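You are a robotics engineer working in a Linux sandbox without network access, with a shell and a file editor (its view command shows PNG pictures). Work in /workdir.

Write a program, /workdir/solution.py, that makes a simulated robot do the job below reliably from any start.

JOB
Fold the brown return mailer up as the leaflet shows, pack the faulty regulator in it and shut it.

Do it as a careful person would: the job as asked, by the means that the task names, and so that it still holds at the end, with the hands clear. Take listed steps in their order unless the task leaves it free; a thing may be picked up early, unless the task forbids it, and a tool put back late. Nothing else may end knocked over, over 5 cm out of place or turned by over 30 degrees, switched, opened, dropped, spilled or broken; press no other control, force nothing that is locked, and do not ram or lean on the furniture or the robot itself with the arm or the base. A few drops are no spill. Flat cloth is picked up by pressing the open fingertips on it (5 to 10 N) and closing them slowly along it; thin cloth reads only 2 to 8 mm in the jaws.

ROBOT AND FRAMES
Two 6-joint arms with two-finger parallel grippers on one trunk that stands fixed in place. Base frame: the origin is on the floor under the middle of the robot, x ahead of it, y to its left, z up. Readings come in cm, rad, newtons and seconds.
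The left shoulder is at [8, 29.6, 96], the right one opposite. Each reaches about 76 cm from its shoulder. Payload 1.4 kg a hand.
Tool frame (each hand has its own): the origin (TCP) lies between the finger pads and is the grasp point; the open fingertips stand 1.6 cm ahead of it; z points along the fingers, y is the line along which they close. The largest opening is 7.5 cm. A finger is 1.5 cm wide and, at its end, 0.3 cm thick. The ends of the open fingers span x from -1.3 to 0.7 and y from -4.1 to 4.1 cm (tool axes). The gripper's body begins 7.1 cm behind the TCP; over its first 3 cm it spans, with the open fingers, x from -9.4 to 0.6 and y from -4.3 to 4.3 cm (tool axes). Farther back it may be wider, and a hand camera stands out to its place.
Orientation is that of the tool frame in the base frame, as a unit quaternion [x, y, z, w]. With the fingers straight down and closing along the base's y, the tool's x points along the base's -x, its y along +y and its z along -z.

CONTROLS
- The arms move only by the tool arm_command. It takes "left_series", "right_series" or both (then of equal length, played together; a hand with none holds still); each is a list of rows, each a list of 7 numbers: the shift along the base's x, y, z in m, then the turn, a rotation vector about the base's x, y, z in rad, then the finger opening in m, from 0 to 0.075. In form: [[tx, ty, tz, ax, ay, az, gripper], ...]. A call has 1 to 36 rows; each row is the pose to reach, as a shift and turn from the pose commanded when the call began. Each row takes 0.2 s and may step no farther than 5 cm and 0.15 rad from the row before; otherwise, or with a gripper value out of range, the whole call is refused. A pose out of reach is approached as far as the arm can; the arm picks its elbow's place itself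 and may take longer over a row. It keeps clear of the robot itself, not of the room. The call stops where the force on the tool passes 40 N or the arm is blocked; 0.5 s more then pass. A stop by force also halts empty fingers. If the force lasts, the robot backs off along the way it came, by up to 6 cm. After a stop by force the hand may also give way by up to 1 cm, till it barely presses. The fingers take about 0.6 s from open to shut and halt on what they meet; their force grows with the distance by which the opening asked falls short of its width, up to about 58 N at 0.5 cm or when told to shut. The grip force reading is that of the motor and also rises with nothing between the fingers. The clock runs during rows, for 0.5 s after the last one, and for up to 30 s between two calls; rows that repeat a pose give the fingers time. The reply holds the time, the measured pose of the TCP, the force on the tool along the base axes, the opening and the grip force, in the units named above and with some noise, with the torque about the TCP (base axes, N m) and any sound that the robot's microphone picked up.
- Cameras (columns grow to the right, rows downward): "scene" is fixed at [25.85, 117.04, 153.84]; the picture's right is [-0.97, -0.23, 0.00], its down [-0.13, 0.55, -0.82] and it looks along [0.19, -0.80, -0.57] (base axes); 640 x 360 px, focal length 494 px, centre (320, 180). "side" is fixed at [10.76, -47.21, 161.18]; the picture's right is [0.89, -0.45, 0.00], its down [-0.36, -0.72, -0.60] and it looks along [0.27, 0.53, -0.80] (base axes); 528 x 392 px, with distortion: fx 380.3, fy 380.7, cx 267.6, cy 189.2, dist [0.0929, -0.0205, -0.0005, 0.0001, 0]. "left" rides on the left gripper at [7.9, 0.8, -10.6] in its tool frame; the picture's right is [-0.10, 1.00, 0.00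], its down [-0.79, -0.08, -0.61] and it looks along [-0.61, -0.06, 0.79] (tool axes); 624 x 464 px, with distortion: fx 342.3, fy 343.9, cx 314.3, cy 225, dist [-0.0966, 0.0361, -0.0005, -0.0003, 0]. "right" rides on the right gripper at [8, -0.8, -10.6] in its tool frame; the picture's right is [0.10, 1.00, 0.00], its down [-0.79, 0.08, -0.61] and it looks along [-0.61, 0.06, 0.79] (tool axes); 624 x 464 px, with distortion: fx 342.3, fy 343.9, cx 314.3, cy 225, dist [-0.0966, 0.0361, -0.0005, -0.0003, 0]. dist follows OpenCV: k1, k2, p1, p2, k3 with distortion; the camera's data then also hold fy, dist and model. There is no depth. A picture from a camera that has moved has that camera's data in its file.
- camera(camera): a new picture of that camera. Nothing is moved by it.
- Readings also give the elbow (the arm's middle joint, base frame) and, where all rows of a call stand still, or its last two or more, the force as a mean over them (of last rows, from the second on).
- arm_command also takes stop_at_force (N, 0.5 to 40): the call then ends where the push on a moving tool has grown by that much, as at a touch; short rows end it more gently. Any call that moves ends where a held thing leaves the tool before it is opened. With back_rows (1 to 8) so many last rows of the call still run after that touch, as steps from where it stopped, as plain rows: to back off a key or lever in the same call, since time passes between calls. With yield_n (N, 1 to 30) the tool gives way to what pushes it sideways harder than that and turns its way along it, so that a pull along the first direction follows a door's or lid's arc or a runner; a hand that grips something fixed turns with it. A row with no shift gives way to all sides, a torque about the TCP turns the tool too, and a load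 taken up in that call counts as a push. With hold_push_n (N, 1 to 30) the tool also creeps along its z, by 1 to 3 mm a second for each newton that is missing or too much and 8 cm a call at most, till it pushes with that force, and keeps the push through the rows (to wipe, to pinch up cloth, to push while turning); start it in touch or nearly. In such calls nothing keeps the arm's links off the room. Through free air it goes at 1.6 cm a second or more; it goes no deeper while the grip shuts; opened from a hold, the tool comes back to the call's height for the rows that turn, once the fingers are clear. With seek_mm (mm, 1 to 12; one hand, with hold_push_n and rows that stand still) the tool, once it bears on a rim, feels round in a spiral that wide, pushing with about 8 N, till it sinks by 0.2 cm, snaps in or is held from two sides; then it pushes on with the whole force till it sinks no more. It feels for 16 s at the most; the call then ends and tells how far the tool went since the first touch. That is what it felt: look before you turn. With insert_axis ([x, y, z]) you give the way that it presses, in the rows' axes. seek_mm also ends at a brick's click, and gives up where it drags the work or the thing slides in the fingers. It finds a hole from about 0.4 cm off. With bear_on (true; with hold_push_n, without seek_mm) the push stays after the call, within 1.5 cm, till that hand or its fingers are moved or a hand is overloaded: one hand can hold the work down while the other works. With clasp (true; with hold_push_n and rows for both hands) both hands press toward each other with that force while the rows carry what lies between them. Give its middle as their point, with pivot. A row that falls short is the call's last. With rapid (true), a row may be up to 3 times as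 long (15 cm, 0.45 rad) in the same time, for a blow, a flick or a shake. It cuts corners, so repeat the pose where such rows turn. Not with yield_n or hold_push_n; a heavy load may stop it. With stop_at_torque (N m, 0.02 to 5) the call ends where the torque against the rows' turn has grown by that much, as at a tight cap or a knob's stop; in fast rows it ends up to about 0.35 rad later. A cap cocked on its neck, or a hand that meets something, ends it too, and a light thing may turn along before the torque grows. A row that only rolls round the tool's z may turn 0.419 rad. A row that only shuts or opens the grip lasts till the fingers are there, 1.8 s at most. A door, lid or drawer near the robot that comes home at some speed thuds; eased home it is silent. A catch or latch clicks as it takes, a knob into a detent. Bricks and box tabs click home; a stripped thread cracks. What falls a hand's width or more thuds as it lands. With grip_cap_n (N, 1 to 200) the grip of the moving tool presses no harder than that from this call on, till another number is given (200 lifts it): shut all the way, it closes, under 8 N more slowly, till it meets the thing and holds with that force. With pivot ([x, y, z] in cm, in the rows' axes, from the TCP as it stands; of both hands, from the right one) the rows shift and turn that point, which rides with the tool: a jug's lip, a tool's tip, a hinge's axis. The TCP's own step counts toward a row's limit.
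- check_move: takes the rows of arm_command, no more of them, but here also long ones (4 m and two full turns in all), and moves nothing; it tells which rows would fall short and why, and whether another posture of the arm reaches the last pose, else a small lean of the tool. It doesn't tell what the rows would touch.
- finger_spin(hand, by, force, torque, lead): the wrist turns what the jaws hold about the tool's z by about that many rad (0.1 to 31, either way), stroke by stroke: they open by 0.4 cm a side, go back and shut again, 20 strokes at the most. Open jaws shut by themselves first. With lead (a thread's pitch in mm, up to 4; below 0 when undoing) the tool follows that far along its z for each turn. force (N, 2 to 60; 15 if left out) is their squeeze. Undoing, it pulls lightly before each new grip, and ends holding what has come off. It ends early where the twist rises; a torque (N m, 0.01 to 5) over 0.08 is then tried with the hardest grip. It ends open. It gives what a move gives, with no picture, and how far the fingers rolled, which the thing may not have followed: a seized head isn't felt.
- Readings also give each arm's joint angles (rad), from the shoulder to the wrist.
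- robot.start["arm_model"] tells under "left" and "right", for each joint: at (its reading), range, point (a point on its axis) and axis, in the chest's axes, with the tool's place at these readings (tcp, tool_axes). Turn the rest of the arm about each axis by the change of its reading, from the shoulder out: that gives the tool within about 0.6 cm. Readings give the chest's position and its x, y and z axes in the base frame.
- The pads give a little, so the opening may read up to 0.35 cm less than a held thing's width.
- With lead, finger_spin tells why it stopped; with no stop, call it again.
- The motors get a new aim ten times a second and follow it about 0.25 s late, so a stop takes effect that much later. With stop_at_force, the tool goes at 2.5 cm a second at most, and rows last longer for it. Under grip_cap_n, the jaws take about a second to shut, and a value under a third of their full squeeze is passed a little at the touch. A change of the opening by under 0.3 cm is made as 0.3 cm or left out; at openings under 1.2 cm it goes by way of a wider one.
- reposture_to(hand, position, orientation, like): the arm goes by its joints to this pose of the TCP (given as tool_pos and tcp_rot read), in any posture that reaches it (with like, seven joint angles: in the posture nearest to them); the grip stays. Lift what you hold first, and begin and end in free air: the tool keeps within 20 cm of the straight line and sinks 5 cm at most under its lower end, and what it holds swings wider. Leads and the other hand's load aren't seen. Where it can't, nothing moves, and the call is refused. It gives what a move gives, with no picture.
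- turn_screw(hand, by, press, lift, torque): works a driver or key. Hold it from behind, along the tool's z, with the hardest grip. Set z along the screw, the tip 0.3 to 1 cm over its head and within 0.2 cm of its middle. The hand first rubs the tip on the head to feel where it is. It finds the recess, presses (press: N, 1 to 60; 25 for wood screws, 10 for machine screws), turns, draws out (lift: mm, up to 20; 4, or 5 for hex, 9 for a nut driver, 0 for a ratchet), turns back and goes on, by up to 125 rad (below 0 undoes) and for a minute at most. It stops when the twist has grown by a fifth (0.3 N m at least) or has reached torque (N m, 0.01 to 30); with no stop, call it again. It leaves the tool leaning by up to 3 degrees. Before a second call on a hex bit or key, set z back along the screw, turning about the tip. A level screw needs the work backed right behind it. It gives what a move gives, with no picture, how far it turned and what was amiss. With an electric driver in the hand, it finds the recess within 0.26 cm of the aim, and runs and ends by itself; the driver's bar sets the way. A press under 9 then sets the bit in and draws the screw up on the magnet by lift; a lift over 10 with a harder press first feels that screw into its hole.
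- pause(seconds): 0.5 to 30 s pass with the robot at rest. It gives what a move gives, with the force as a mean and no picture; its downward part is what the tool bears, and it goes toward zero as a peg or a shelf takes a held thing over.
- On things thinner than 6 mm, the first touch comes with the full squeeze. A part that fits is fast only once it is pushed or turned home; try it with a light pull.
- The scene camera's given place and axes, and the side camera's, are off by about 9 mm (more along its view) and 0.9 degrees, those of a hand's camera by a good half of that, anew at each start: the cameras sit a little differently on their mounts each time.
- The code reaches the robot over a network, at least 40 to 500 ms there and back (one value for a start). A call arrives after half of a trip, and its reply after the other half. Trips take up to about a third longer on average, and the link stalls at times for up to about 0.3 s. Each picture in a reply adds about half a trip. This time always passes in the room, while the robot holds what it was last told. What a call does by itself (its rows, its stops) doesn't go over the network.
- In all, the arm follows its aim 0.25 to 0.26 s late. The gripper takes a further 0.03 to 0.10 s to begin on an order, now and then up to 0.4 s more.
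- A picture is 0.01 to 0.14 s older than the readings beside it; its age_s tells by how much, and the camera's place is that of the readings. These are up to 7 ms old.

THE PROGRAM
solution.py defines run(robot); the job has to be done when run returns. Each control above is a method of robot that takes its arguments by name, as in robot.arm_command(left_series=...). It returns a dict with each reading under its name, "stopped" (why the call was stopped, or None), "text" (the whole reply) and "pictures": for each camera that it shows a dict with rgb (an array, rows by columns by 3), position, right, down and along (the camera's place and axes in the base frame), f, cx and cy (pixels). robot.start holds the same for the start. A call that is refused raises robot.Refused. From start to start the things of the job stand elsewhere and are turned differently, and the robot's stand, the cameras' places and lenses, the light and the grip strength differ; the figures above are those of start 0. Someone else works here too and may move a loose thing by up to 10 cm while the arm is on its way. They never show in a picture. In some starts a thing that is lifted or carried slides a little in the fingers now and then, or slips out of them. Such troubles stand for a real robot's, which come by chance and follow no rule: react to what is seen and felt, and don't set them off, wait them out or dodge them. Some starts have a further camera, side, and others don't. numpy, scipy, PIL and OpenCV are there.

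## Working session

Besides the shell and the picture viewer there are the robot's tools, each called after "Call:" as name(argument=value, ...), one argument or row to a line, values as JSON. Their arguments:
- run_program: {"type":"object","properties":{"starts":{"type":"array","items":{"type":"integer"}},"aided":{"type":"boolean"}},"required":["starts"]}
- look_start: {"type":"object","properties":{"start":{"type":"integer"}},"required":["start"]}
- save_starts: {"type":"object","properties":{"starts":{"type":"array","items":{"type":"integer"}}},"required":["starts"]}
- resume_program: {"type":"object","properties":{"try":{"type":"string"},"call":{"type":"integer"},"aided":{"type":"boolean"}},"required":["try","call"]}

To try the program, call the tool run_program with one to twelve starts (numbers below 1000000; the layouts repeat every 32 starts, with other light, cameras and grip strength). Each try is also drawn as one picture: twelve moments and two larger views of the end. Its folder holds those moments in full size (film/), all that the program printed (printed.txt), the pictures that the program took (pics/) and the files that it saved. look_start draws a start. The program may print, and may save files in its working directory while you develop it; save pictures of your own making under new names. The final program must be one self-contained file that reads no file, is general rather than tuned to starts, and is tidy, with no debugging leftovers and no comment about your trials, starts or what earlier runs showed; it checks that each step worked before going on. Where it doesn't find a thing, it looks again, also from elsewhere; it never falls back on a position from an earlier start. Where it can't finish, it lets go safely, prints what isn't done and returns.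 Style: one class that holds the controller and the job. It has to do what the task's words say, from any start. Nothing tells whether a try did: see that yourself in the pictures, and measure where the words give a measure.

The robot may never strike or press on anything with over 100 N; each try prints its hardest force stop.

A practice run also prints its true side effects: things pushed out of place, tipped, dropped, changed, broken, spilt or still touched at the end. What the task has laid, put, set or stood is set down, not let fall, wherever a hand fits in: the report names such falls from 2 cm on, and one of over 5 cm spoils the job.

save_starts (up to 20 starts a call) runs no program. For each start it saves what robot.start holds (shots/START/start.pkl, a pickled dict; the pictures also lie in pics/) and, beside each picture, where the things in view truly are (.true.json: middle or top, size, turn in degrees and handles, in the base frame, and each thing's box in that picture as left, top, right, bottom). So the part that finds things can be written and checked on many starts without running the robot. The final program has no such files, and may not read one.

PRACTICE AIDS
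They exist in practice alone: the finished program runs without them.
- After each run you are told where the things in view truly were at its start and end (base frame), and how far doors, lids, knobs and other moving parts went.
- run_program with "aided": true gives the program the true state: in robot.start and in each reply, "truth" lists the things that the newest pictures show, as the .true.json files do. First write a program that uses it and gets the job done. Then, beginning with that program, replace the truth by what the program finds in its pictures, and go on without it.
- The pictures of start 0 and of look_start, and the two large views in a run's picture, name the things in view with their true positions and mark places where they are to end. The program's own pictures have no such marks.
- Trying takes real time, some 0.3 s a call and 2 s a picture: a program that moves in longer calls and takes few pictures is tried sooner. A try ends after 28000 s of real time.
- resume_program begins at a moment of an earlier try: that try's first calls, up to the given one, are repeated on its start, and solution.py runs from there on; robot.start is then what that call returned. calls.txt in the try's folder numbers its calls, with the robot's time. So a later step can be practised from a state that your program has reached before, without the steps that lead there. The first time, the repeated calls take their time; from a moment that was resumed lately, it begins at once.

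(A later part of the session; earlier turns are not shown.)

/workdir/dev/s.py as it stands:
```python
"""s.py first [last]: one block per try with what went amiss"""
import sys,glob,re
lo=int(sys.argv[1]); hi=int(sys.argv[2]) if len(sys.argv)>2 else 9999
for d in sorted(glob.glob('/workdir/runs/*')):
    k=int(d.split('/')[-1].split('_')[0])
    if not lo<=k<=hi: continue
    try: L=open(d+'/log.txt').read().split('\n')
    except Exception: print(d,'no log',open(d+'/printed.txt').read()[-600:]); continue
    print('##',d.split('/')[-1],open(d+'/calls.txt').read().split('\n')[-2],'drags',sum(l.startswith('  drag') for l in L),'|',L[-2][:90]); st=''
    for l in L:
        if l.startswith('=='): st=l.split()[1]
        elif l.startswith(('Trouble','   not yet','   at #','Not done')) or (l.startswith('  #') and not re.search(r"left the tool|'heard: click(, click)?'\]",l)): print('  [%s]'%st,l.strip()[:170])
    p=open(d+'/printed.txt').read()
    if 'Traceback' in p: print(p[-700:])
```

Call:
run_program(
  starts=[120,121,123,124,125,127],
  aided=true,
)

```text
start 120: the program ran to its end; ended at 969 s after 375 calls; force stops 0; side effects: none; picture: runs/114_start120/film.png
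truly, at the start (base frame, cm): brown return mailer middle [42.0, 11.0, 74.1], turned 20.0 degrees; faulty regulator middle [52.4, -23.4, 76.0], turned -29.0 degrees; brown return mailer inside top [41.8, 11.4, 74.3], turned 20.0 degrees; brown return mailer back wall middle [39.2, 18.8, 74.1], turned to -0.0 degrees (shut 90.0, open 0.0); brown return mailer lid middle [36.4, 26.5, 74.1], turned to -0.0 degrees (shut 90.0, open 0.0); brown return mailer left back ear middle [28.4, 14.8, 74.1], turned to 0.0 degrees (shut 90.0, open 0.0); brown return mailer left lid wing middle [26.9, 23.2, 74.1], turned to 0.0 degrees (shut 90.0, open 0.0); brown return mailer left front ear middle [33.9, -0.5, 74.1], turned to -0.0 degrees (shut 90.0, open 0.0); brown return mailer left outer wall middle [30.7, 7.0, 74.1], turned to -0.0 degrees (shut 90.0, open 0.0); brown return mailer tuck flap middle [33.8, 33.8, 74.1], turned to -0.0 degrees (shut 90.0, open 0.0); brown return mailer left wall top middle [27.9, 6.0, 74.1], turned to -0.0 degrees (shut 90.0, open 0.0); brown return mailer right lid wing middle [45.9, 30.0, 74.1], turned to 0.0 degrees (shut 90.0, open 0.0); brown return mailer right back ear middle [50.0, 22.6, 74.1], turned to 0.0 degrees (shut 90.0, open 0.0); brown return mailer left inner wall middle [25.1, 5.0, 74.1], turned to -0.0 degrees (shut 90.0, open 0.0); brown return mailer front wall middle [44.8, 3.2, 74.1], turned to 0.0 degrees (shut 90.0, open 0.0); brown return mailer right outer wall middle [53.3, 15.1, 74.1], turned to -0.0 degrees (shut 90.0, open 0.0)
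truly, at the end (base frame, cm): brown return mailer middle [40.0, 11.6, 74.1], turned -87.0 degrees; faulty regulator middle [40.6, 11.7, 75.9], turned 95.0 degrees; brown return mailer inside top [40.4, 11.6, 74.3], turned -87.0 degrees; brown return mailer left wall top middle [39.5, 20.6, 79.4], turned to 92.1 degrees (shut 90.0, open 0.0); brown return mailer left front ear middle [36.3, 20.4, 76.7], turned to 89.5 degrees (shut 90.0, open 0.0); brown return mailer left outer wall middle [39.4, 21.0, 76.8], turned to 89.5 degrees (shut 90.0, open 0.0); brown return mailer left inner wall middle [39.5, 20.3, 76.8], turned to 87.1 degrees (shut 90.0, open 0.0); brown return mailer left lid wing middle [39.5, 19.7, 77.3], turned to 93.9 degrees (shut 90.0, open 0.0); brown return mailer left back ear middle [42.6, 20.8, 76.6], turned to 89.5 degrees (shut 90.0, open 0.0); regulator tray middle [52.1, -23.3, 74.7], turned -29.0 degrees; brown return mailer lid middle [40.0, 11.6, 79.2], turned to 91.0 degrees (shut 90.0, open 0.0); brown return mailer front wall middle [34.3, 11.3, 76.8], turned to 89.1 degrees (shut 90.0, open 0.0); brown return mailer tuck flap middle [34.6, 11.3, 76.7], turned to 88.5 degrees (shut 90.0, open 0.0); brown return mailer back wall middle [45.5, 11.9, 76.8], turned to 91.4 degrees (shut 90.0, open 0.0)
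truly, parts that move: brown return mailer back wall turns from 90 (shut) to 0 (open) degrees: -0 at the start, -0.1 to 151.6 on the way, 91.4 at the end; brown return mailer lid turns from 90 (shut) to 0 (open) degrees: -0 at the start, -10.1 to 91 on the way, 91 at the end; brown return mailer left back ear turns from 90 (shut) to 0 (open) degrees: 0 at the start, -48.2 to 148.1 on the way, 89.5 at the end; brown return mailer left lid wing turns from 90 (shut) to 0 (open) degrees: 0 at the start, 0 to 157.6 on the way, 93.9 at the end; brown return mailer left front ear turns from 90 (shut) to 0 (open) degrees: -0 at the start, -0 to 164.5 on the way, 89.5 at the end; brown return mailer left outer wall turns from 90 (shut) to 0 (open) degrees: -0 at the start, -0 to 90.5 on the way, 89.5 at the end; brown return mailer tuck flap turns from 90 (shut) to 0 (open) degrees: -0 at the start, -0 to 117.5 on the way, 88.5 at the end; brown return mailer left wall top turns from 90 (shut) to 0 (open) degrees: -0 at the start, -0 to 98.2 on the way, 92.1 at the end
20 375 The regulator is packed and the mailer is shut.

start 121: the program ran to its end; ended at 1210 s after 418 calls; force stops 0; side effects: none; picture: runs/114_start121/film.png
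truly, at the start (base frame, cm): brown return mailer middle [48.5, 21.3, 74.1], turned -103.0 degrees; faulty regulator middle [56.1, -15.0, 76.0], turned 99.0 degrees; brown return mailer inside top [48.9, 21.2, 74.3], turned -103.0 degrees; brown return mailer left front ear middle [43.2, 34.4, 74.1], turned to -0.0 degrees (shut 90.0, open 0.0); brown return mailer front wall middle [40.5, 23.2, 74.1], turned to 0.0 degrees (shut 90.0, open 0.0); brown return mailer left inner wall middle [52.6, 38.8, 74.1], turned to 0.0 degrees (shut 90.0, open 0.0); brown return mailer left wall top middle [51.9, 35.9, 74.1], turned to 0.0 degrees (shut 90.0, open 0.0); brown return mailer left outer wall middle [51.3, 33.0, 74.1], turned to -0.0 degrees (shut 90.0, open 0.0); regulator tray middle [56.2, -15.4, 74.7], turned 99.0 degrees
truly, at the end (base frame, cm): brown return mailer middle [42.8, 10.2, 74.1], turned -88.0 degrees; faulty regulator middle [43.3, 10.3, 75.9], turned 91.0 degrees; brown return mailer inside top [43.2, 10.2, 74.3], turned -88.0 degrees; brown return mailer left wall top middle [42.5, 19.2, 79.4], turned to 92.1 degrees (shut 90.0, open 0.0); brown return mailer left front ear middle [39.3, 19.0, 76.7], turned to 89.5 degrees (shut 90.0, open 0.0); brown return mailer left outer wall middle [42.5, 19.5, 76.8], turned to 89.5 degrees (shut 90.0, open 0.0); brown return mailer left inner wall middle [42.5, 18.8, 76.8], turned to 87.1 degrees (shut 90.0, open 0.0); brown return mailer left lid wing middle [42.5, 18.3, 77.3], turned to 92.6 degrees (shut 90.0, open 0.0); brown return mailer left back ear middle [45.6, 19.3, 76.6], turned to 89.5 degrees (shut 90.0, open 0.0); brown return mailer front wall middle [37.1, 9.9, 76.8], turned to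 89.1 degrees (shut 90.0, open 0.0); brown return mailer tuck flap middle [37.4, 10.0, 76.7], turned to 88.5 degrees (shut 90.0, open 0.0); brown return mailer lid middle [42.9, 10.2, 79.2], turned to 91.0 degrees (shut 90.0, open 0.0); regulator tray middle [56.2, -15.4, 74.7], turned 99.0 degrees; brown return mailer back wall middle [48.4, 10.4, 76.8], turned to 91.4 degrees (shut 90.0, open 0.0)
truly, parts that move: brown return mailer left front ear turns from 90 (shut) to 0 (open) degrees: -0 at the start, -0 to 164.5 on the way, 89.5 at the end; brown return mailer front wall turns from 90 (shut) to 0 (open) degrees: 0 at the start, 0 to 91.6 on the way, 89.1 at the end; brown return mailer left inner wall turns from 90 (shut) to 0 (open) degrees: 0 at the start, 0 to 109.7 on the way, 87.1 at the end; brown return mailer left wall top turns from 90 (shut) to 0 (open) degrees: 0 at the start, 0 to 98.9 on the way, 92.1 at the end; brown return mailer left outer wall turns from 90 (shut) to 0 (open) degrees: -0 at the start, -0 to 90.5 on the way, 89.5 at the end; brown return mailer right front ear turns from 90 (shut) to 0 (open) degrees: -0 at the start, -0 to 155.5 on the way, 89.5 at the end; brown return mailer right outer wall turns from 90 (shut) to 0 (open) degrees: -0 at the start, -0 to 90.5 on the way, 89.5 at the end; brown return mailer back wall turns from 90 (shut) to 0 (open) degrees: -0 at the start, -0 to 153.3 on the way, 91.4 at the end
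20 418 The regulator is packed and the mailer is shut.

start 123: the program ran to its end; ended at 1059 s after 406 calls; force stops 0; side effects: none; picture: runs/114_start123/film.png
truly, at the start (base frame, cm): brown return mailer middle [46.3, 26.2, 74.1], turned -112.0 degrees; faulty regulator middle [52.9, -12.2, 76.0], turned -161.0 degrees; brown return mailer inside top [46.6, 26.0, 74.3], turned -112.0 degrees; brown return mailer front wall middle [38.6, 29.2, 74.1], turned to 0.0 degrees (shut 90.0, open 0.0); brown return mailer left front ear middle [42.9, 39.9, 74.1], turned to -0.0 degrees (shut 90.0, open 0.0); brown return mailer right front ear middle [34.5, 18.5, 74.1], turned to -0.0 degrees (shut 90.0, open 0.0); brown return mailer left outer wall middle [50.7, 37.3, 74.1], turned to -0.0 degrees (shut 90.0, open 0.0); brown return mailer left wall top middle [51.8, 40.1, 74.1], turned to 0.0 degrees (shut 90.0, open 0.0); brown return mailer left inner wall middle [52.9, 42.8, 74.1], turned to 0.0 degrees (shut 90.0, open 0.0); brown return mailer right outer wall middle [41.9, 15.0, 74.1], turned to -0.0 degrees (shut 90.0, open 0.0); brown return mailer back wall middle [54.0, 23.1, 74.1], turned to -0.0 degrees (shut 90.0, open 0.0); brown return mailer right wall top middle [40.8, 12.3, 74.1], turned to 0.0 degrees (shut 90.0, open 0.0); brown return mailer left back ear middle [58.1, 33.8, 74.1], turned to 0.0 degrees (shut 90.0, open 0.0); brown return mailer right inner wall middle [39.7, 9.5, 74.1], turned to 0.0 degrees (shut 90.0, open 0.0); brown return mailer right back ear middle [49.6, 12.5, 74.1], turned to 0.0 degrees (shut 90.0, open 0.0); brown return mailer lid middle [61.6, 20.1, 74.1], turned to -0.0 degrees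 (shut 90.0, open 0.0)
truly, at the end (base frame, cm): brown return mailer middle [40.5, 11.3, 74.1], turned -88.0 degrees; faulty regulator middle [40.7, 10.5, 75.9], turned -89.0 degrees; brown return mailer inside top [40.9, 11.4, 74.3], turned -88.0 degrees; brown return mailer left wall top middle [40.2, 20.4, 79.4], turned to 92.2 degrees (shut 90.0, open 0.0); brown return mailer left front ear middle [37.0, 20.2, 76.7], turned to 89.5 degrees (shut 90.0, open 0.0); brown return mailer left outer wall middle [40.2, 20.7, 76.8], turned to 89.5 degrees (shut 90.0, open 0.0); brown return mailer left inner wall middle [40.2, 20.0, 76.8], turned to 87.0 degrees (shut 90.0, open 0.0); brown return mailer left lid wing middle [40.2, 19.5, 77.3], turned to 91.9 degrees (shut 90.0, open 0.0); brown return mailer left back ear middle [43.3, 20.5, 76.6], turned to 89.5 degrees (shut 90.0, open 0.0); brown return mailer lid middle [40.5, 11.3, 79.2], turned to 91.0 degrees (shut 90.0, open 0.0); brown return mailer front wall middle [34.8, 11.1, 76.8], turned to 89.1 degrees (shut 90.0, open 0.0); brown return mailer tuck flap middle [35.1, 11.2, 76.7], turned to 88.5 degrees (shut 90.0, open 0.0); regulator tray middle [53.3, -12.1, 74.7], turned -161.0 degrees; brown return mailer back wall middle [46.1, 11.5, 76.8], turned to 91.4 degrees (shut 90.0, open 0.0)
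truly, parts that move: brown return mailer front wall turns from 90 (shut) to 0 (open) degrees: 0 at the start, 0 to 96 on the way, 89.1 at the end; brown return mailer left front ear turns from 90 (shut) to 0 (open) degrees: -0 at the start, -0 to 164.7 on the way, 89.5 at the end; brown return mailer right front ear turns from 90 (shut) to 0 (open) degrees: -0 at the start, -0 to 154.8 on the way, 89.5 at the end; brown return mailer left outer wall turns from 90 (shut) to 0 (open) degrees: -0 at the start, -0 to 90.5 on the way, 89.5 at the end; brown return mailer left wall top turns from 90 (shut) to 0 (open) degrees: 0 at the start, 0 to 98.2 on the way, 92.2 at the end; brown return mailer left inner wall turns from 90 (shut) to 0 (open) degrees: 0 at the start, 0 to 105.7 on the way, 87 at the end; brown return mailer right outer wall turns from 90 (shut) to 0 (open) degrees: -0 at the start, -0 to 90.5 on the way, 89.5 at the end; brown return mailer back wall turns from 90 (shut) to 0 (open) degrees: -0 at the start, -0.1 to 153.9 on the way, 91.4 at the end
20 406 The regulator is packed and the mailer is shut.

start 124: the program ran to its end; ended at 1123 s after 409 calls; force stops 0; side effects: none; picture: runs/114_start124/film.png
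truly, at the start (base frame, cm): brown return mailer middle [39.4, 5.6, 74.1], turned -80.0 degrees; faulty regulator middle [51.8, -25.6, 76.0], turned 40.0 degrees; brown return mailer inside top [39.7, 5.7, 74.3], turned -80.0 degrees; brown return mailer left front ear middle [29.4, 15.5, 74.1], turned to -0.0 degrees (shut 90.0, open 0.0); brown return mailer front wall middle [31.2, 4.2, 74.1], turned to 0.0 degrees (shut 90.0, open 0.0); brown return mailer left outer wall middle [37.3, 17.4, 74.1], turned to -0.0 degrees (shut 90.0, open 0.0); brown return mailer left wall top middle [36.8, 20.4, 74.1], turned to 0.0 degrees (shut 90.0, open 0.0); brown return mailer left inner wall middle [36.3, 23.2, 74.1], turned to 0.0 degrees (shut 90.0, open 0.0); brown return mailer left back ear middle [45.5, 18.3, 74.1], turned to 0.0 degrees (shut 90.0, open 0.0); brown return mailer back wall middle [47.5, 7.0, 74.1], turned to -0.0 degrees (shut 90.0, open 0.0); brown return mailer right front ear middle [33.2, -7.1, 74.1], turned to -0.0 degrees (shut 90.0, open 0.0); brown return mailer right outer wall middle [41.4, -6.2, 74.1], turned to -0.0 degrees (shut 90.0, open 0.0); brown return mailer right wall top middle [41.9, -9.2, 74.1], turned to 0.0 degrees (shut 90.0, open 0.0); brown return mailer left lid wing middle [54.0, 18.4, 74.1], turned to 0.0 degrees (shut 90.0, open 0.0); brown return mailer right back ear middle [49.3, -4.3, 74.1], turned to 0.0 degrees (shut 90.0, open 0.0); brown return mailer lid middle [55.6, 8.4, 74.1], turned to -0.0 degrees (shut 90.0, open 0.0)
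truly, at the end (base frame, cm): brown return mailer middle [40.5, 12.1, 74.1], turned -86.0 degrees; faulty regulator middle [41.0, 12.4, 75.9], turned 94.0 degrees; brown return mailer inside top [40.9, 12.1, 74.3], turned -86.0 degrees; brown return mailer left wall top middle [39.9, 21.1, 79.4], turned to 91.9 degrees (shut 90.0, open 0.0); regulator tray middle [51.5, -25.9, 74.7], turned 40.0 degrees; brown return mailer left front ear middle [36.7, 20.8, 76.7], turned to 89.5 degrees (shut 90.0, open 0.0); brown return mailer left outer wall middle [39.9, 21.4, 76.8], turned to 89.5 degrees (shut 90.0, open 0.0); brown return mailer left inner wall middle [39.9, 20.7, 76.8], turned to 87.4 degrees (shut 90.0, open 0.0); brown return mailer left lid wing middle [40.0, 20.2, 77.3], turned to 92.6 degrees (shut 90.0, open 0.0); brown return mailer left back ear middle [43.0, 21.3, 76.6], turned to 89.5 degrees (shut 90.0, open 0.0); brown return mailer lid middle [40.6, 12.1, 79.2], turned to 91.1 degrees (shut 90.0, open 0.0); brown return mailer front wall middle [34.9, 11.7, 76.8], turned to 89.1 degrees (shut 90.0, open 0.0); brown return mailer tuck flap middle [35.2, 11.7, 76.7], turned to 88.5 degrees (shut 90.0, open 0.0); brown return mailer back wall middle [46.1, 12.5, 76.8], turned to 91.3 degrees (shut 90.0, open 0.0)
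truly, parts that move: brown return mailer left front ear turns from 90 (shut) to 0 (open) degrees: -0 at the start, -0 to 167.2 on the way, 89.5 at the end; brown return mailer front wall turns from 90 (shut) to 0 (open) degrees: 0 at the start, 0 to 93.6 on the way, 89.1 at the end; brown return mailer left outer wall turns from 90 (shut) to 0 (open) degrees: -0 at the start, -0 to 90.5 on the way, 89.5 at the end; brown return mailer left wall top turns from 90 (shut) to 0 (open) degrees: 0 at the start, -0.5 to 98.7 on the way, 91.9 at the end; brown return mailer left inner wall turns from 90 (shut) to 0 (open) degrees: 0 at the start, 0 to 110.5 on the way, 87.4 at the end; brown return mailer left back ear turns from 90 (shut) to 0 (open) degrees: 0 at the start, -42.2 to 143.6 on the way, 89.5 at the end; brown return mailer back wall turns from 90 (shut) to 0 (open) degrees: -0 at the start, -0 to 150.1 on the way, 91.3 at the end; brown return mailer right front ear turns from 90 (shut) to 0 (open) degrees: -0 at the start, -0 to 154.7 on the way, 89.5 at the end
20 409 The regulator is packed and the mailer is shut.

start 125: the program ran to its end; ended at 1023 s after 399 calls; force stops 0; side effects: none; picture: runs/114_start125/film.png
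truly, at the start (base frame, cm): brown return mailer middle [39.6, 9.9, 74.1], turned -59.0 degrees; faulty regulator middle [42.8, -28.1, 76.0], turned -89.0 degrees; brown return mailer inside top [39.9, 10.1, 74.3], turned -59.0 degrees; brown return mailer front wall middle [32.5, 5.6, 74.1], turned to 0.0 degrees (shut 90.0, open 0.0); brown return mailer left front ear middle [26.6, 15.4, 74.1], turned to -0.0 degrees (shut 90.0, open 0.0); brown return mailer left outer wall middle [33.4, 20.1, 74.1], turned to -0.0 degrees (shut 90.0, open 0.0); brown return mailer left wall top middle [31.8, 22.7, 74.1], turned to 0.0 degrees (shut 90.0, open 0.0); regulator tray middle [42.8, -27.7, 74.7], turned -89.0 degrees; brown return mailer left inner wall middle [30.3, 25.2, 74.1], turned to 0.0 degrees (shut 90.0, open 0.0); brown return mailer right front ear middle [38.5, -4.2, 74.1], turned to -0.0 degrees (shut 90.0, open 0.0); brown return mailer left back ear middle [40.6, 23.9, 74.1], turned to 0.0 degrees (shut 90.0, open 0.0); brown return mailer back wall middle [46.7, 14.2, 74.1], turned to -0.0 degrees (shut 90.0, open 0.0); brown return mailer right outer wall middle [45.8, -0.4, 74.1], turned to -0.0 degrees (shut 90.0, open 0.0); brown return mailer right inner wall middle [48.9, -5.5, 74.1], turned to 0.0 degrees (shut 90.0, open 0.0); brown return mailer right wall top middle [47.3, -3.0, 74.1], turned to 0.0 degrees (shut 90.0, open 0.0); brown return mailer right back ear middle [52.5, 4.3, 74.1], turned to 0.0 degrees (shut 90.0, open 0.0)
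truly, at the end (base frame, cm): brown return mailer middle [42.5, 8.6, 74.1], turned -90.0 degrees; faulty regulator middle [42.8, -28.1, 76.0], turned -89.0 degrees; brown return mailer inside top [42.9, 8.6, 74.3], turned -90.0 degrees; regulator tray middle [42.8, -27.7, 74.7], turned -89.0 degrees; brown return mailer left inner wall middle [42.3, 26.5, 74.2], turned to -0.0 degrees (shut 90.0, open 0.0); brown return mailer left wall top middle [42.4, 23.6, 74.2], turned to 0.0 degrees (shut 90.0, open 0.0); brown return mailer left lid wing middle [48.8, 18.8, 85.0], turned to 0.1 degrees (shut 90.0, open 0.0); brown return mailer left front ear middle [37.5, 17.3, 77.6], turned to 96.9 degrees (shut 90.0, open 0.0); brown return mailer left outer wall middle [42.4, 20.6, 74.2], turned to 0.6 degrees (shut 90.0, open 0.0); brown return mailer left back ear middle [45.8, 17.7, 76.8], turned to 88.0 degrees (shut 90.0, open 0.0); brown return mailer tuck flap middle [48.9, 8.7, 92.6], turned to 15.7 degrees (shut 90.0, open 0.0); brown return mailer front wall middle [35.4, 8.5, 76.4], turned to 57.5 degrees (shut 90.0, open 0.0); brown return mailer lid middle [48.9, 8.7, 84.9], turned to -0.8 degrees (shut 90.0, open 0.0)
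truly, parts that move: brown return mailer front wall turns from 90 (shut) to 0 (open) degrees: 0 at the start, 0 to 98.3 on the way, 57.5 at the end; brown return mailer left front ear turns from 90 (shut) to 0 (open) degrees: -0 at the start, -0 to 164 on the way, 96.9 at the end; brown return mailer left outer wall turns from 90 (shut) to 0 (open) degrees: -0 at the start, -0 to 5.8 on the way, 0.6 at the end; brown return mailer left wall top turns from 90 (shut) to 0 (open) degrees: 0 at the start, 0 to 0 on the way, 0 at the end; brown return mailer left inner wall turns from 90 (shut) to 0 (open) degrees: 0 at the start, 0 to 0 on the way, -0 at the end; brown return mailer right front ear turns from 90 (shut) to 0 (open) degrees: -0 at the start, -0 to 156 on the way, 89.2 at the end; brown return mailer left back ear turns from 90 (shut) to 0 (open) degrees: 0 at the start, -48.5 to 149.7 on the way, 88 at the end; brown return mailer back wall turns from 90 (shut) to 0 (open) degrees: -0 at the start, -0.1 to 151.7 on the way, 86.3 at the end
12 399 #398 l (42.9 10.7 -87) err(0.4 2.1 2.6) front 58 | front=59 innerR!(71)=86 967/16 91%296 s6

start 127: the program ran to its end; ended at 1120 s after 418 calls; force stops 0; side effects: none; picture: runs/114_start127/film.png
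truly, at the start (base frame, cm): brown return mailer middle [46.9, 12.7, 74.1], turned -75.0 degrees; faulty regulator middle [40.1, -25.2, 76.0], turned 173.0 degrees; brown return mailer inside top [47.3, 12.8, 74.3], turned -75.0 degrees; regulator tray middle [40.5, -25.3, 74.7], turned 173.0 degrees; brown return mailer right front ear middle [42.1, -0.5, 74.1], turned to -0.0 degrees (shut 90.0, open 0.0); brown return mailer right inner wall middle [51.7, -4.5, 74.1], turned to 0.0 degrees (shut 90.0, open 0.0); brown return mailer left front ear middle [36.0, 21.6, 74.1], turned to -0.0 degrees (shut 90.0, open 0.0); brown return mailer right wall top middle [50.9, -1.7, 74.1], turned to 0.0 degrees (shut 90.0, open 0.0); brown return mailer front wall middle [39.0, 10.5, 74.1], turned to 0.0 degrees (shut 90.0, open 0.0); brown return mailer right outer wall middle [50.1, 1.2, 74.1], turned to -0.0 degrees (shut 90.0, open 0.0); brown return mailer left outer wall middle [43.7, 24.3, 74.1], turned to -0.0 degrees (shut 90.0, open 0.0); brown return mailer left wall top middle [42.9, 27.2, 74.1], turned to 0.0 degrees (shut 90.0, open 0.0); brown return mailer left inner wall middle [42.2, 30.0, 74.1], turned to 0.0 degrees (shut 90.0, open 0.0); brown return mailer right back ear middle [57.9, 3.9, 74.1], turned to 0.0 degrees (shut 90.0, open 0.0); brown return mailer left back ear middle [51.8, 26.0, 74.1], turned to 0.0 degrees (shut 90.0, open 0.0); brown return mailer back wall middle [55.0, 14.9, 74.1], turned to -0.0 degrees (shut 90.0, open 0.0)
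truly, at the end (base frame, cm): brown return mailer middle [41.3, 12.4, 74.1], turned -85.0 degrees; faulty regulator middle [41.7, 11.4, 75.9], turned -86.0 degrees; brown return mailer inside top [41.7, 12.4, 74.3], turned -85.0 degrees; regulator tray middle [40.5, -25.3, 74.7], turned 173.0 degrees; brown return mailer left wall top middle [40.5, 21.4, 79.4], turned to 91.3 degrees (shut 90.0, open 0.0); brown return mailer left front ear middle [37.3, 21.1, 76.7], turned to 89.5 degrees (shut 90.0, open 0.0); brown return mailer left outer wall middle [40.5, 21.7, 76.8], turned to 89.5 degrees (shut 90.0, open 0.0); brown return mailer left inner wall middle [40.6, 21.0, 76.8], turned to 87.9 degrees (shut 90.0, open 0.0); brown return mailer left lid wing middle [40.6, 20.5, 77.3], turned to 93.0 degrees (shut 90.0, open 0.0); brown return mailer left back ear middle [43.7, 21.6, 76.6], turned to 89.5 degrees (shut 90.0, open 0.0); brown return mailer lid middle [41.4, 12.4, 79.2], turned to 91.0 degrees (shut 90.0, open 0.0); brown return mailer front wall middle [35.7, 11.9, 76.8], turned to 89.1 degrees (shut 90.0, open 0.0); brown return mailer tuck flap middle [36.0, 11.9, 76.7], turned to 88.5 degrees (shut 90.0, open 0.0); brown return mailer back wall middle [46.9, 12.9, 76.8], turned to 91.4 degrees (shut 90.0, open 0.0)
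truly, parts that move: brown return mailer right front ear turns from 90 (shut) to 0 (open) degrees: -0 at the start, -0 to 151.3 on the way, 89.5 at the end; brown return mailer right inner wall turns from 90 (shut) to 0 (open) degrees: 0 at the start, 0 to 104 on the way, 86.5 at the end; brown return mailer left front ear turns from 90 (shut) to 0 (open) degrees: -0 at the start, -0 to 165.7 on the way, 89.5 at the end; brown return mailer right wall top turns from 90 (shut) to 0 (open) degrees: 0 at the start, 0 to 99.1 on the way, 92.7 at the end; brown return mailer front wall turns from 90 (shut) to 0 (open) degrees: 0 at the start, 0 to 91.5 on the way, 89.1 at the end; brown return mailer right outer wall turns from 90 (shut) to 0 (open) degrees: -0 at the start, -0 to 90.5 on the way, 89.5 at the end; brown return mailer left outer wall turns from 90 (shut) to 0 (open) degrees: -0 at the start, -0 to 90.5 on the way, 89.5 at the end; brown return mailer left wall top turns from 90 (shut) to 0 (open) degrees: 0 at the start, 0 to 98.8 on the way, 91.3 at the end
20 418 The regulator is packed and the mailer is shut.
```

```bash
cd /workdir && python3 dev/s.py 114; grep -n "^12 " runs/114_start125/printed.txt | cut -c1-260 | head -120
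```

```text
## 114_start120 375 969.3 s arm_command drags 1 | The regulator is packed and the mailer is shut.
## 114_start121 418 1209.7 s arm_command drags 4 | The regulator is packed and the mailer is shut.
## 114_start123 406 1059.1 s arm_command drags 4 | The regulator is packed and the mailer is shut.
## 114_start124 409 1123.1 s arm_command drags 4 | The regulator is packed and the mailer is shut.
## 114_start125 399 1023.3 s arm_command drags 3 | #398 l (42.9 10.7 -87) err(0.4 2.1 2.6) front 58 | front=59 innerR!(71)=86 967/16 91%296 s
  [12] not yet rolling in a side wall [52, 28, 86]
  [12] not yet rolling in a side wall [52, 29, 85]
  [12] not yet rolling in a side wall [51, 28, 85]
  [12] not yet rolling in a side wall [51, 27, 86]
  [12] Not done: rolling in a side wall, and all that comes after it.
## 114_start127 418 1119.7 s arm_command drags 4 | The regulator is packed and the mailer is shut.
1:12 399 #398 l (42.9 10.7 -87) err(0.4 2.1 2.6) front 58 | front=59 innerR!(71)=86 967/16 91%296 s6 
```

View /workdir/runs/114_start125/film.png

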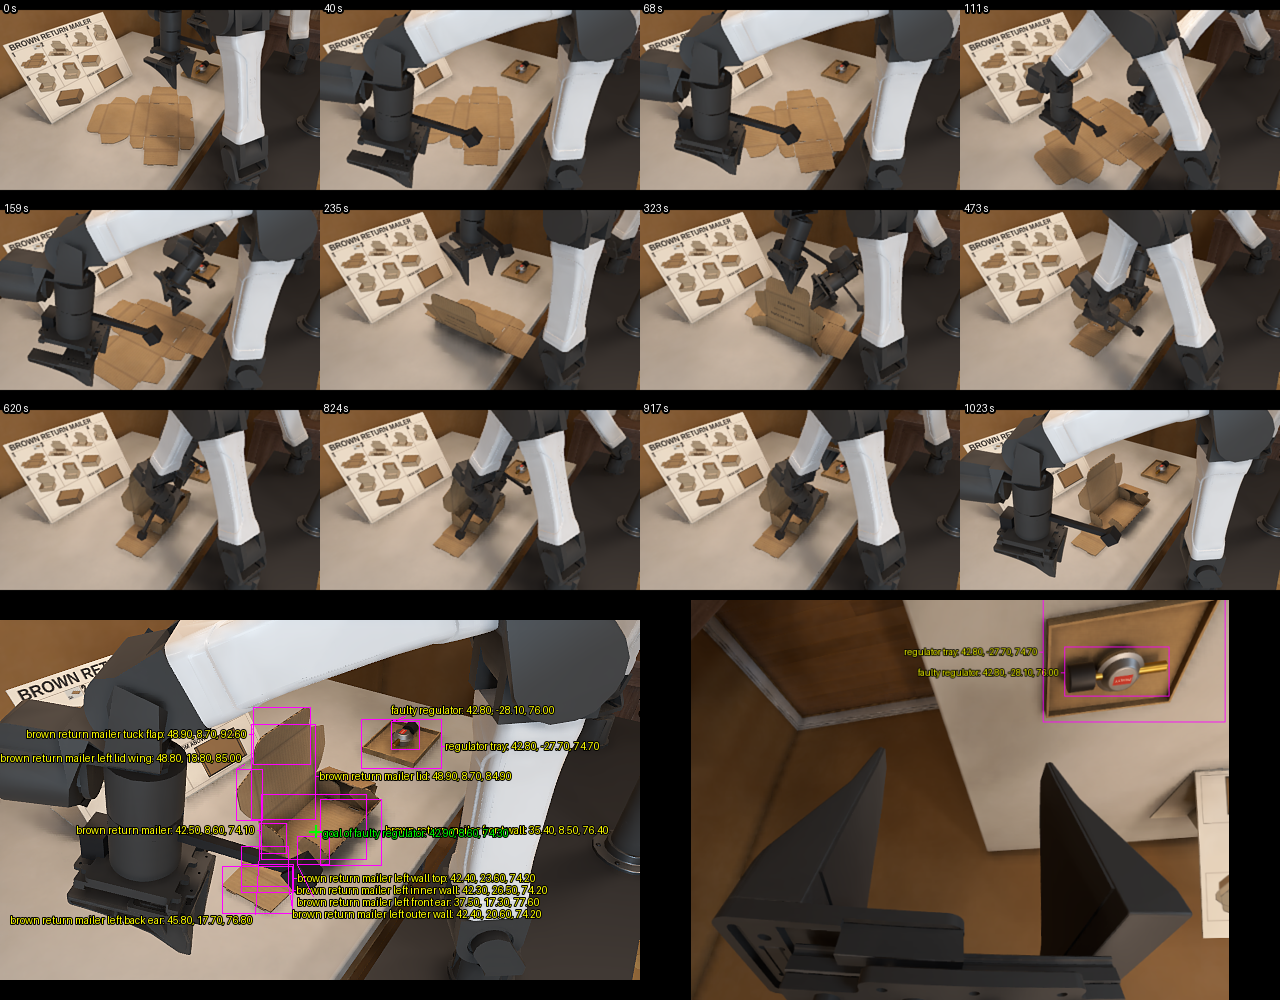

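```bash
cd /workdir && cat dev/l.sh; bash dev/l.sh 114_start125 215 300 | cut -c1-230
```

```text
#!/bin/bash
# l.sh RUN from to : log between stages
awk -v a=$2 -v b=${3:-$2} '/^==/{s=$2} s>=a&&s<=b' /workdir/runs/$1*/log.txt | cut -c1-${W:-150}
```

```bash
cd /workdir && grep -n "    def " src/job.py src/see.py src/arm.py src/geo.py | cut -c1-150
```

```text
src/job.py:35:    def do_job(self):
src/job.py:62:    def achieve(self, task, work, done=None, **creases):
src/job.py:88:    def fold(self, name, wanted, least, work, *arguments):
src/job.py:93:    def withdraw(self):
src/job.py:104:    def angle(self, name):
src/job.py:107:    def locked(self, side):
src/job.py:110:    def panel(self, name, **angles):
src/job.py:119:    def on_panel(self, name, point, **angles):
src/job.py:123:    def placed(self, poses, stand=None):
src/job.py:130:    def at(self, *point):
src/job.py:133:    def off(self, stand):
src/job.py:138:    def survey(self):
src/job.py:155:    def find_mailer(self, **creases):
src/job.py:171:    def calibrate(self, views):
src/job.py:184:    def find_regulator(self):
src/job.py:203:    def overview(self, hand, target=(0, 2, 5), **guesses):
src/job.py:209:    def take_stock(self, *names):
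src/job.py:222:    def approach(self, hand, make, moving=None, pinch=False, **options):
src/job.py:233:    def park(self, hand):
src/job.py:238:    def lift_off(self, hand, by=7):
src/job.py:243:    def release(self, hand):
src/job.py:255:    def room(self, stands, points):
src/job.py:262:    def first_stand(self):
src/job.py:268:    def second_stand(self):
src/job.py:279:    def lay_out(self, within=2.2):
src/job.py:288:    def next_stroke(self, goal, shortest=4.5):
src/job.py:301:    def first_legs(self, goal):
src/job.py:318:    def pressing_pose(self, hand, place, height=0.0, force=0.0):
src/job.py:325:    def finger_paths(self, change):
src/job.py:342:    def drag(self, change, paths, force=7):
src/job.py:365:    def peel_tuck(self, hand='left', upto=48):
src/job.py:369:        def pose(roll, opening, height=0.0, push=0 * UP, span=5.7):
src/job.py:383:    def pin_floor(self, hand, place, turn, force=18):
src/job.py:389:    def behind_back_wall(self, a, radius=4.45, lean=55, force=0.0):
src/job.py:394:    def push_back_wall(self, poses, pinned, ending, seconds, **guesses):
src/job.py:412:    def raise_back_wall(self):
src/job.py:414:        def poses():
src/job.py:425:    def fold_back_wall(self):
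src/job.py:427:        def poses():
src/job.py:435:    def front_grip(self, hand, a, pitch, reach=2.0, opening=0.0, press=0.0):
src/job.py:442:    def check_pinch(self, hand):
src/job.py:447:    def carried(self, pose, goal):
src/job.py:454:    def hold_tuck(self, hand):
src/job.py:458:        def poses():
src/job.py:469:    def tipped(self, holder, pivot, axis, angle):
src/job.py:474:    def raise_front_wall(self):
src/job.py:478:        def pose(a, reach=2.3, opening=0.0, press=0.0):
src/job.py:481:        def poses():
src/job.py:506:    def hold_front(self, hand, pitch=25):
src/job.py:514:        def poses():
src/job.py:534:    def fold_ear(self, wall, side):
src/job.py:537:        def pose(a, behind=0.0):
src/job.py:546:        def poses():
src/job.py:562:    def square_back_wall(self, side):
src/job.py:566:        def pose(a, behind=0.0):
src/job.py:570:        def poses():
src/job.py:579:    def lock_side(self, side):
src/job.py:588:    def roll_in(self, side):
src/job.py:593:        def pose(a, bend, opening=0.0, force=3.0, behind=0.0, reach=3.0):
src/job.py:599:        def behind_outer(a, behind=0.0):
src/job.py:603:        def astride(opening, height, force=0.0):
src/job.py:606:        def poses():
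src/job.py:649:    def press_ridge(self, side):
src/job.py:660:    def regulator_in_mailer(self):
src/job.py:664:    def packed(self):
src/job.py:667:    def regulator_grips(self, hand):
src/job.py:669:        def grips(turned, skew, twist, pitch):
src/job.py:673:        def rating(choice):
src/job.py:682:    def pack(self, hand='right'):
src/job.py:723:    def flap_grip(self, side, name, point, pitch, a, out=0.0, opening=0.0):
src/job.py:729:    def fold_tuck(self, side='R', turned=84):
src/job.py:733:        def grip(*where):
src/job.py:736:        def press(a, opening=3.2, force=0.0):
src/job.py:740:        def poses():
src/job.py:758:    def start_wing(self, side, peak=72):
src/job.py:761:        def grip(*where):
src/job.py:764:        def poses():
src/job.py:778:    def fold_wing(self, side):
src/job.py:783:        def pose(a, behind=0.0, slack=0.0, force=0.0):
src/job.py:790:        def poses():
src/job.py:805:    def back_stop(self, side):
src/job.py:813:    def reopen_lid(self, side):
src/job.py:817:        def pose(lid, tuck, ahead=0.0):
src/job.py:821:        def poses():
src/job.py:833:    def shut_lid(self, side='L', x=4.5):
src/job.py:837:        def pose(lid, tuck, slack=0.0, force=0.0):
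src/job.py:844:        def on_lid(a, lean, force):
src/job.py:847:        def poses():
src/see.py:37:    def start_estimate(self):
src/see.py:49:    def expect(self, index, value, spread):
src/see.py:57:    def loosen(self, index, spread):
src/see.py:60:    def unsettle(self, by):
src/see.py:64:    def view(self, pic, x=None):
src/see.py:77:    def bare_table(self, view, rays):
src/see.py:83:    def table_tint(self, camera, tints):
src/see.py:92:    def on_gripper(self, hand, view, rays):
src/see.py:99:    def develop(self, camera, pic):
src/see.py:125:    def search(self, pic, middle, reach, swing):
src/see.py:145:    def overlap(self, pic, x):
src/see.py:152:    def edge_model(self, pic, view, frames, x):
src/see.py:186:    def edge_rows(self, pic, view, J_view, frames, x, panel, local, across):
src/see.py:198:    def edge_strength(self, pic, pixel, across, kind, offsets):
src/see.py:200:        def at(name, shift):
src/see.py:211:    def edges_found(self, pic, x, slack):
src/see.py:219:    def fit(self, pic, x, rounds=(24, 16, 10, 6, 4, 3)):
src/see.py:247:    def seat_camera(self, hand, pic):
src/see.py:249:        def pixels(x):
src/see.py:266:    def moved_on(self, hand):
src/see.py:275:    def support(self, pic, x, names, angles):
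src/see.py:281:    def scan(self, pic, x, name, guess):
src/see.py:287:    def likeliest(self, pic, names):
src/see.py:294:    def track(self, pic, guesses, stand, least=0):
src/see.py:315:    def update(self, pic, guesses, reach=0, swing=0, touched=True):
src/see.py:339:    def picture(self, camera):
src/see.py:345:    def look(self, hand, **guesses):
src/see.py:351:    def look_from_afar(self, hand, target, distance=34, swing=0, pitch=8, roll=0):
src/see.py:365:    def note_table_edge(self, pic):
src/see.py:375:    def find_label(self, pic):
src/arm.py:25:    def start_arms(self, robot):
src/arm.py:43:    def read(self, hand):
src/arm.py:46:    def joints(self, hand):
src/arm.py:49:    def force(self, hand):
src/arm.py:52:    def forward(self, hand, q):
src/arm.py:62:    def inverse(self, hand, p, R):
src/arm.py:82:    def misreading(self, hand, x):
src/arm.py:85:    def tool(self, hand, x=None):
src/arm.py:91:    def aim_for(self, hand, p, R, point, push):
src/arm.py:98:    def plan(self, hand, poses, moving=None, pinch=False):
src/arm.py:128:    def balls(self, hand, postures, opening):
src/arm.py:145:    def clearance(self, hand, postures, opening, skip=0, moving=None):
src/arm.py:156:    def route(self, hand, goal, opening, margin=3.0):
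src/arm.py:183:    def call(self, control, **arguments):
src/arm.py:188:    def wait(self, seconds):
src/arm.py:191:    def rows(self, hand, way, step, turn):
src/arm.py:207:    def go(self, ways, step=3.0, turn=0.13, carrying=False, **options):
src/arm.py:236:    def move(self, hand, *way, **options):
src/arm.py:239:    def insist(self, hand, pose, most=1.5):
src/arm.py:250:    def travel(self, hand, target, **options):
```

```bash
cd /workdir && W=220 bash dev/l.sh 114_start125 10 12 | head -90; sed -n 30,135p src/job.py
```

```text
== 10 folding the crease "frontearL" 180
#183 l (42.9 11.2 -86) err(0.1 2.1 2.6) front 57 | front=58 1266/38 90%193 s7 
#187 r (43.1 11.3 -86) err(0.3 2.2 2.5)  |  613/27 90%156 s2 
   pinch 0.24
#192 l (43.4 11.2 -86) err(0.5 2.0 2.8) front 90 |  733/17 91%259 s5 f0.42
#195 l (43.6 11.3 -86) err(0.6 2.1 2.4)  |  399/4 91%303 s8 
#200 l (43.5 11.2 -86) err(0.5 2.0 2.8) frontearL 97 | frontearL=96 834/17 93%376 s6 
== 11 folding the crease "backearL" 200
#203 l (43.3 11.1 -86) err(0.3 1.9 2.6)  |  513/9 89%177 s2 
#208 l (43.5 11.1 -86) err(0.5 1.8 2.8) backearL 89 | back=76 backearL=89 955/16 93%302 s3 
== 12 rolling in a side wall 208
#211 r (44.2 11.2 -85) err(0.0 2.1 2.4) front 57 | front=59 1245/25 75%240 s9 
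#215 l (44.4 11.3 -85) err(0.2 2.2 2.5)  |  505/34 87%198 s7 
   pinch 0.2
#220 r (42.5 11.0 -84) err(0.4 2.0 2.6) front 90 |  628/4 87%230 s8 f0.32
#223 r (42.9 11.1 -84) err(0.8 2.1 3.0)  |  261/2 88%177 s9 
#229 r (42.9 11.1 -84) err(0.8 2.2 3.0) back 90 |  481/12 92%234 s10 
   tipped 6.0 {'innerR': 77.0}
#256 r (42.2 10.8 -85) err(1.0 2.4 2.4) back 84 innerR 70 frontearR 89 backearR 88 | outerR=52 topR=28 innerR!(70)=86 backearR!(88)=100 498/6 77%225 s2 f0.33
   not yet rolling in a side wall [52, 28, 86]
#259 r (42.0 10.5 -86) err(0.8 2.1 2.0) topR 40 | topR!(40)=27 innerR!(70)=84 backearR!(88)=100 233/5 89%117 s4 
#265 r (42.0 10.6 -85) err(0.8 2.2 2.7) back 91 outerR 52 | topR!(40)=29 innerR!(70)=82 backearR!(88)=100 467/8 86%144 s4 
#288 r (41.9 10.6 -86) err(0.7 2.4 2.5) back 88 | outerR=52 topR=29 innerR!(71)=85 backearR!(89)=100 457/11 76%234 s2 f0.39
   not yet rolling in a side wall [52, 29, 85]
#292 l (42.9 10.3 -87) err(0.4 2.1 2.6) front 58 | front=58 innerR!(71)=84 backearR!(89)=98 944/16 89%299 s13 
#296 l (42.9 10.3 -87) err(0.4 2.1 2.6)  | outerR=52 topR!(40)=33 innerR!(71)=79 764/26 82%420 s9 f0.55
#300 r (43.1 10.2 -87) err(0.6 2.0 2.1)  | outerR=53 topR!(40)=31 innerR!(71)=83 529/20 81%323 s1 f0.55
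#304 l (42.9 10.2 -87) err(0.4 2.0 2.6)  | innerR!(71)=82 590/34 87%209 s6 
   pinch 0.2
#309 r (42.5 10.8 -86) err(0.6 2.0 2.0) front 89 | innerR!(70)=82 620/2 85%199 s5 f0.33
#312 r (42.5 10.9 -86) err(0.6 2.1 1.5)  | topR!(40)=31 innerR!(70)=80 236/1 89%125 s2 
#318 r (42.6 11.0 -85) err(0.7 2.2 2.6) back 92 | topR!(40)=33 innerR!(70)=78 460/2 88%154 s6 
#341 r (42.4 10.9 -86) err(0.9 2.4 2.2) back 87 | outerR=51 topR=28 innerR!(71)=85 467/8 78%225 s1 f0.35
   not yet rolling in a side wall [51, 28, 85]
#345 l (42.9 10.8 -88) err(0.3 2.1 2.8) front 58 | front=59 innerR!(71)=85 956/20 91%299 s7 
#349 l (43.1 10.8 -88) err(0.5 2.1 2.7)  | outerR=53 topR!(40)=31 innerR!(71)=80 767/19 82%418 s7 f0.58
#353 r (43.2 10.8 -88) err(0.6 2.1 2.2)  | outerR=51 topR=41 innerR=72 519/25 83%322 s2 f0.55
#357 l (43.0 10.7 -88) err(0.4 2.0 2.8)  |  576/27 87%210 s6 
   pinch 0.2
#362 r (42.5 11.0 -85) err(0.6 2.0 2.4) front 90 |  624/2 83%202 s4 f0.33
#365 r (42.5 11.1 -86) err(0.6 2.1 1.7)  |  237/2 91%124 s2 
#371 r (42.6 11.2 -85) err(0.7 2.2 2.8) back 92 |  468/4 91%147 s5 
#394 r (42.3 10.9 -86) err(0.8 2.4 2.3) back 87 | outerR=51 topR=27 innerR!(71)=86 482/7 79%230 s2 f0.35
   not yet rolling in a side wall [51, 27, 86]
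Not done: rolling in a side wall, and all that comes after it.
#398 l (42.9 10.7 -87) err(0.4 2.1 2.6) front 58 | front=59 innerR!(71)=86 967/16 91%296 s6 


class Job:
    # ---- the job

    def do_job(self):
        try:
            self.achieve('finding the blank and the regulator', self.survey)
            self.achieve('laying the blank out', self.lay_out)
            self.achieve('measuring the arms against the blank', lambda: self.calibrate(CALIBRATION_VIEWS))
            self.fold('tuck', 11, 9, self.peel_tuck)
            self.fold('back', 35, 28, self.raise_back_wall)
            self.fold('back', 80, 70, self.fold_back_wall)
            self.fold('front', 48, 42, self.raise_front_wall)
            for side in 'RL':
                for wall in ('front', 'back'):
                    self.fold(wall + 'ear' + side, 80, 65, self.fold_ear, wall, side)
            for side in 'RL':
                self.clicks = 0
                self.achieve('rolling in a side wall', lambda: self.lock_side(side), lambda: self.locked(side),
                             **{'outer' + side: 50, 'top' + side: 50, 'inner' + side: 50})
            self.achieve('packing the regulator', self.pack, self.packed)
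            self.fold('tuck', 58, 50, self.fold_tuck)
            for side in 'RL':
                self.fold('wing' + side, 25, 20, self.start_wing, side)
                self.fold('wing' + side, 83, 78, self.fold_wing, side)
            self.achieve('shutting the lid', self.shut_lid, lambda: self.angle('lid') > 84, lid=55, tuck=60)
            print('The regulator is packed and the mailer is shut.')
        except Hitch as task:
            print(f'Not done: {task}, and all that comes after it.')
        self.withdraw()

    def achieve(self, task, work, done=None, **creases):
        """Work until it is done; after a hitch, get clear and look anew at the mailer and at the creases, which may be left so."""
        upset = False
        print('==', self.stage, task, self.n)  # DEV
        for self.attempt in range(ATTEMPTS):
            try:
                if upset:
                    self.withdraw()
                    self.unsettle(6)
                    self.find_mailer(**creases)
                    if creases:
                        self.take_stock(*creases)
                    upset = False
                self.before = self.x.copy()
                if not (done and done()):
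                    work()
                if not done or done():
                    return
                print('   not yet', task, [round(self.angle(name)) for name in creases])  # DEV
                upset = self.attempt > 0
            except self.troubles as hitch:
                print(f'Trouble while {task}: {hitch}')
                self.trouble()  # DEV
                upset = True
        raise Hitch(task)

    def fold(self, name, wanted, least, work, *arguments):
        """Work a crease until it rests at the wanted angle; with each attempt a smaller one will do."""
        self.achieve(f'folding the crease "{name}"', lambda: work(*arguments),
                     lambda: self.angle(name) >= np.interp(self.attempt, [0, ATTEMPTS - 1], [wanted, least]), **{name: wanted})

    def withdraw(self):
        """Let go of everything and park both hands."""
        for hand in sorted(HANDS, key=lambda hand: hand == self.holder):
            for step in (self.release, self.park):
                try:
                    step(hand)
                except self.troubles as hitch:
                    print(f'Trouble while withdrawing the {hand} hand: {hitch}')

    # ---- the mailer's frame: x along the floor, y toward the lid, z up from the table

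    def angle(self, name):
        return deg(self.x[crease(name)])

    def locked(self, side):
        return 'outer' + side in self.fixed

    def panel(self, name, **angles):
        """Turn and shift from the flat blank to a panel in the mailer's frame, if these creases stood so."""
        x = self.x.copy()
        x[POSE] = 0, 0, CARD / 2, 0, 0, 0
        for panel, angle in angles.items():
            x[crease(panel)] = rad(angle)
        R, t = panel_frames(x)
        return R[PANEL[name]], t[PANEL[name]]

    def on_panel(self, name, point, **angles):
        R, t = self.panel(name, **angles)
        return R @ point + t

    def placed(self, poses, stand=None):
        """Poses from the mailer's frame into the base frame."""
        x, y, yaw = self.x[STAND] if stand is None else stand
        frame = rotv(yaw * UP)
        return [pose._replace(place=vec(x, y, TABLE) + frame @ pose.place, turn=frame @ pose.turn, push=frame @ pose.push)
                for pose in poses]

    def at(self, *point):
        return vec(*self.x[:2], TABLE) + rotv(self.x[5] * UP) @ point

    def off(self, stand):
        return np.linalg.norm(change_of(self.x[STAND], stand) * STAND_SCALE)
```

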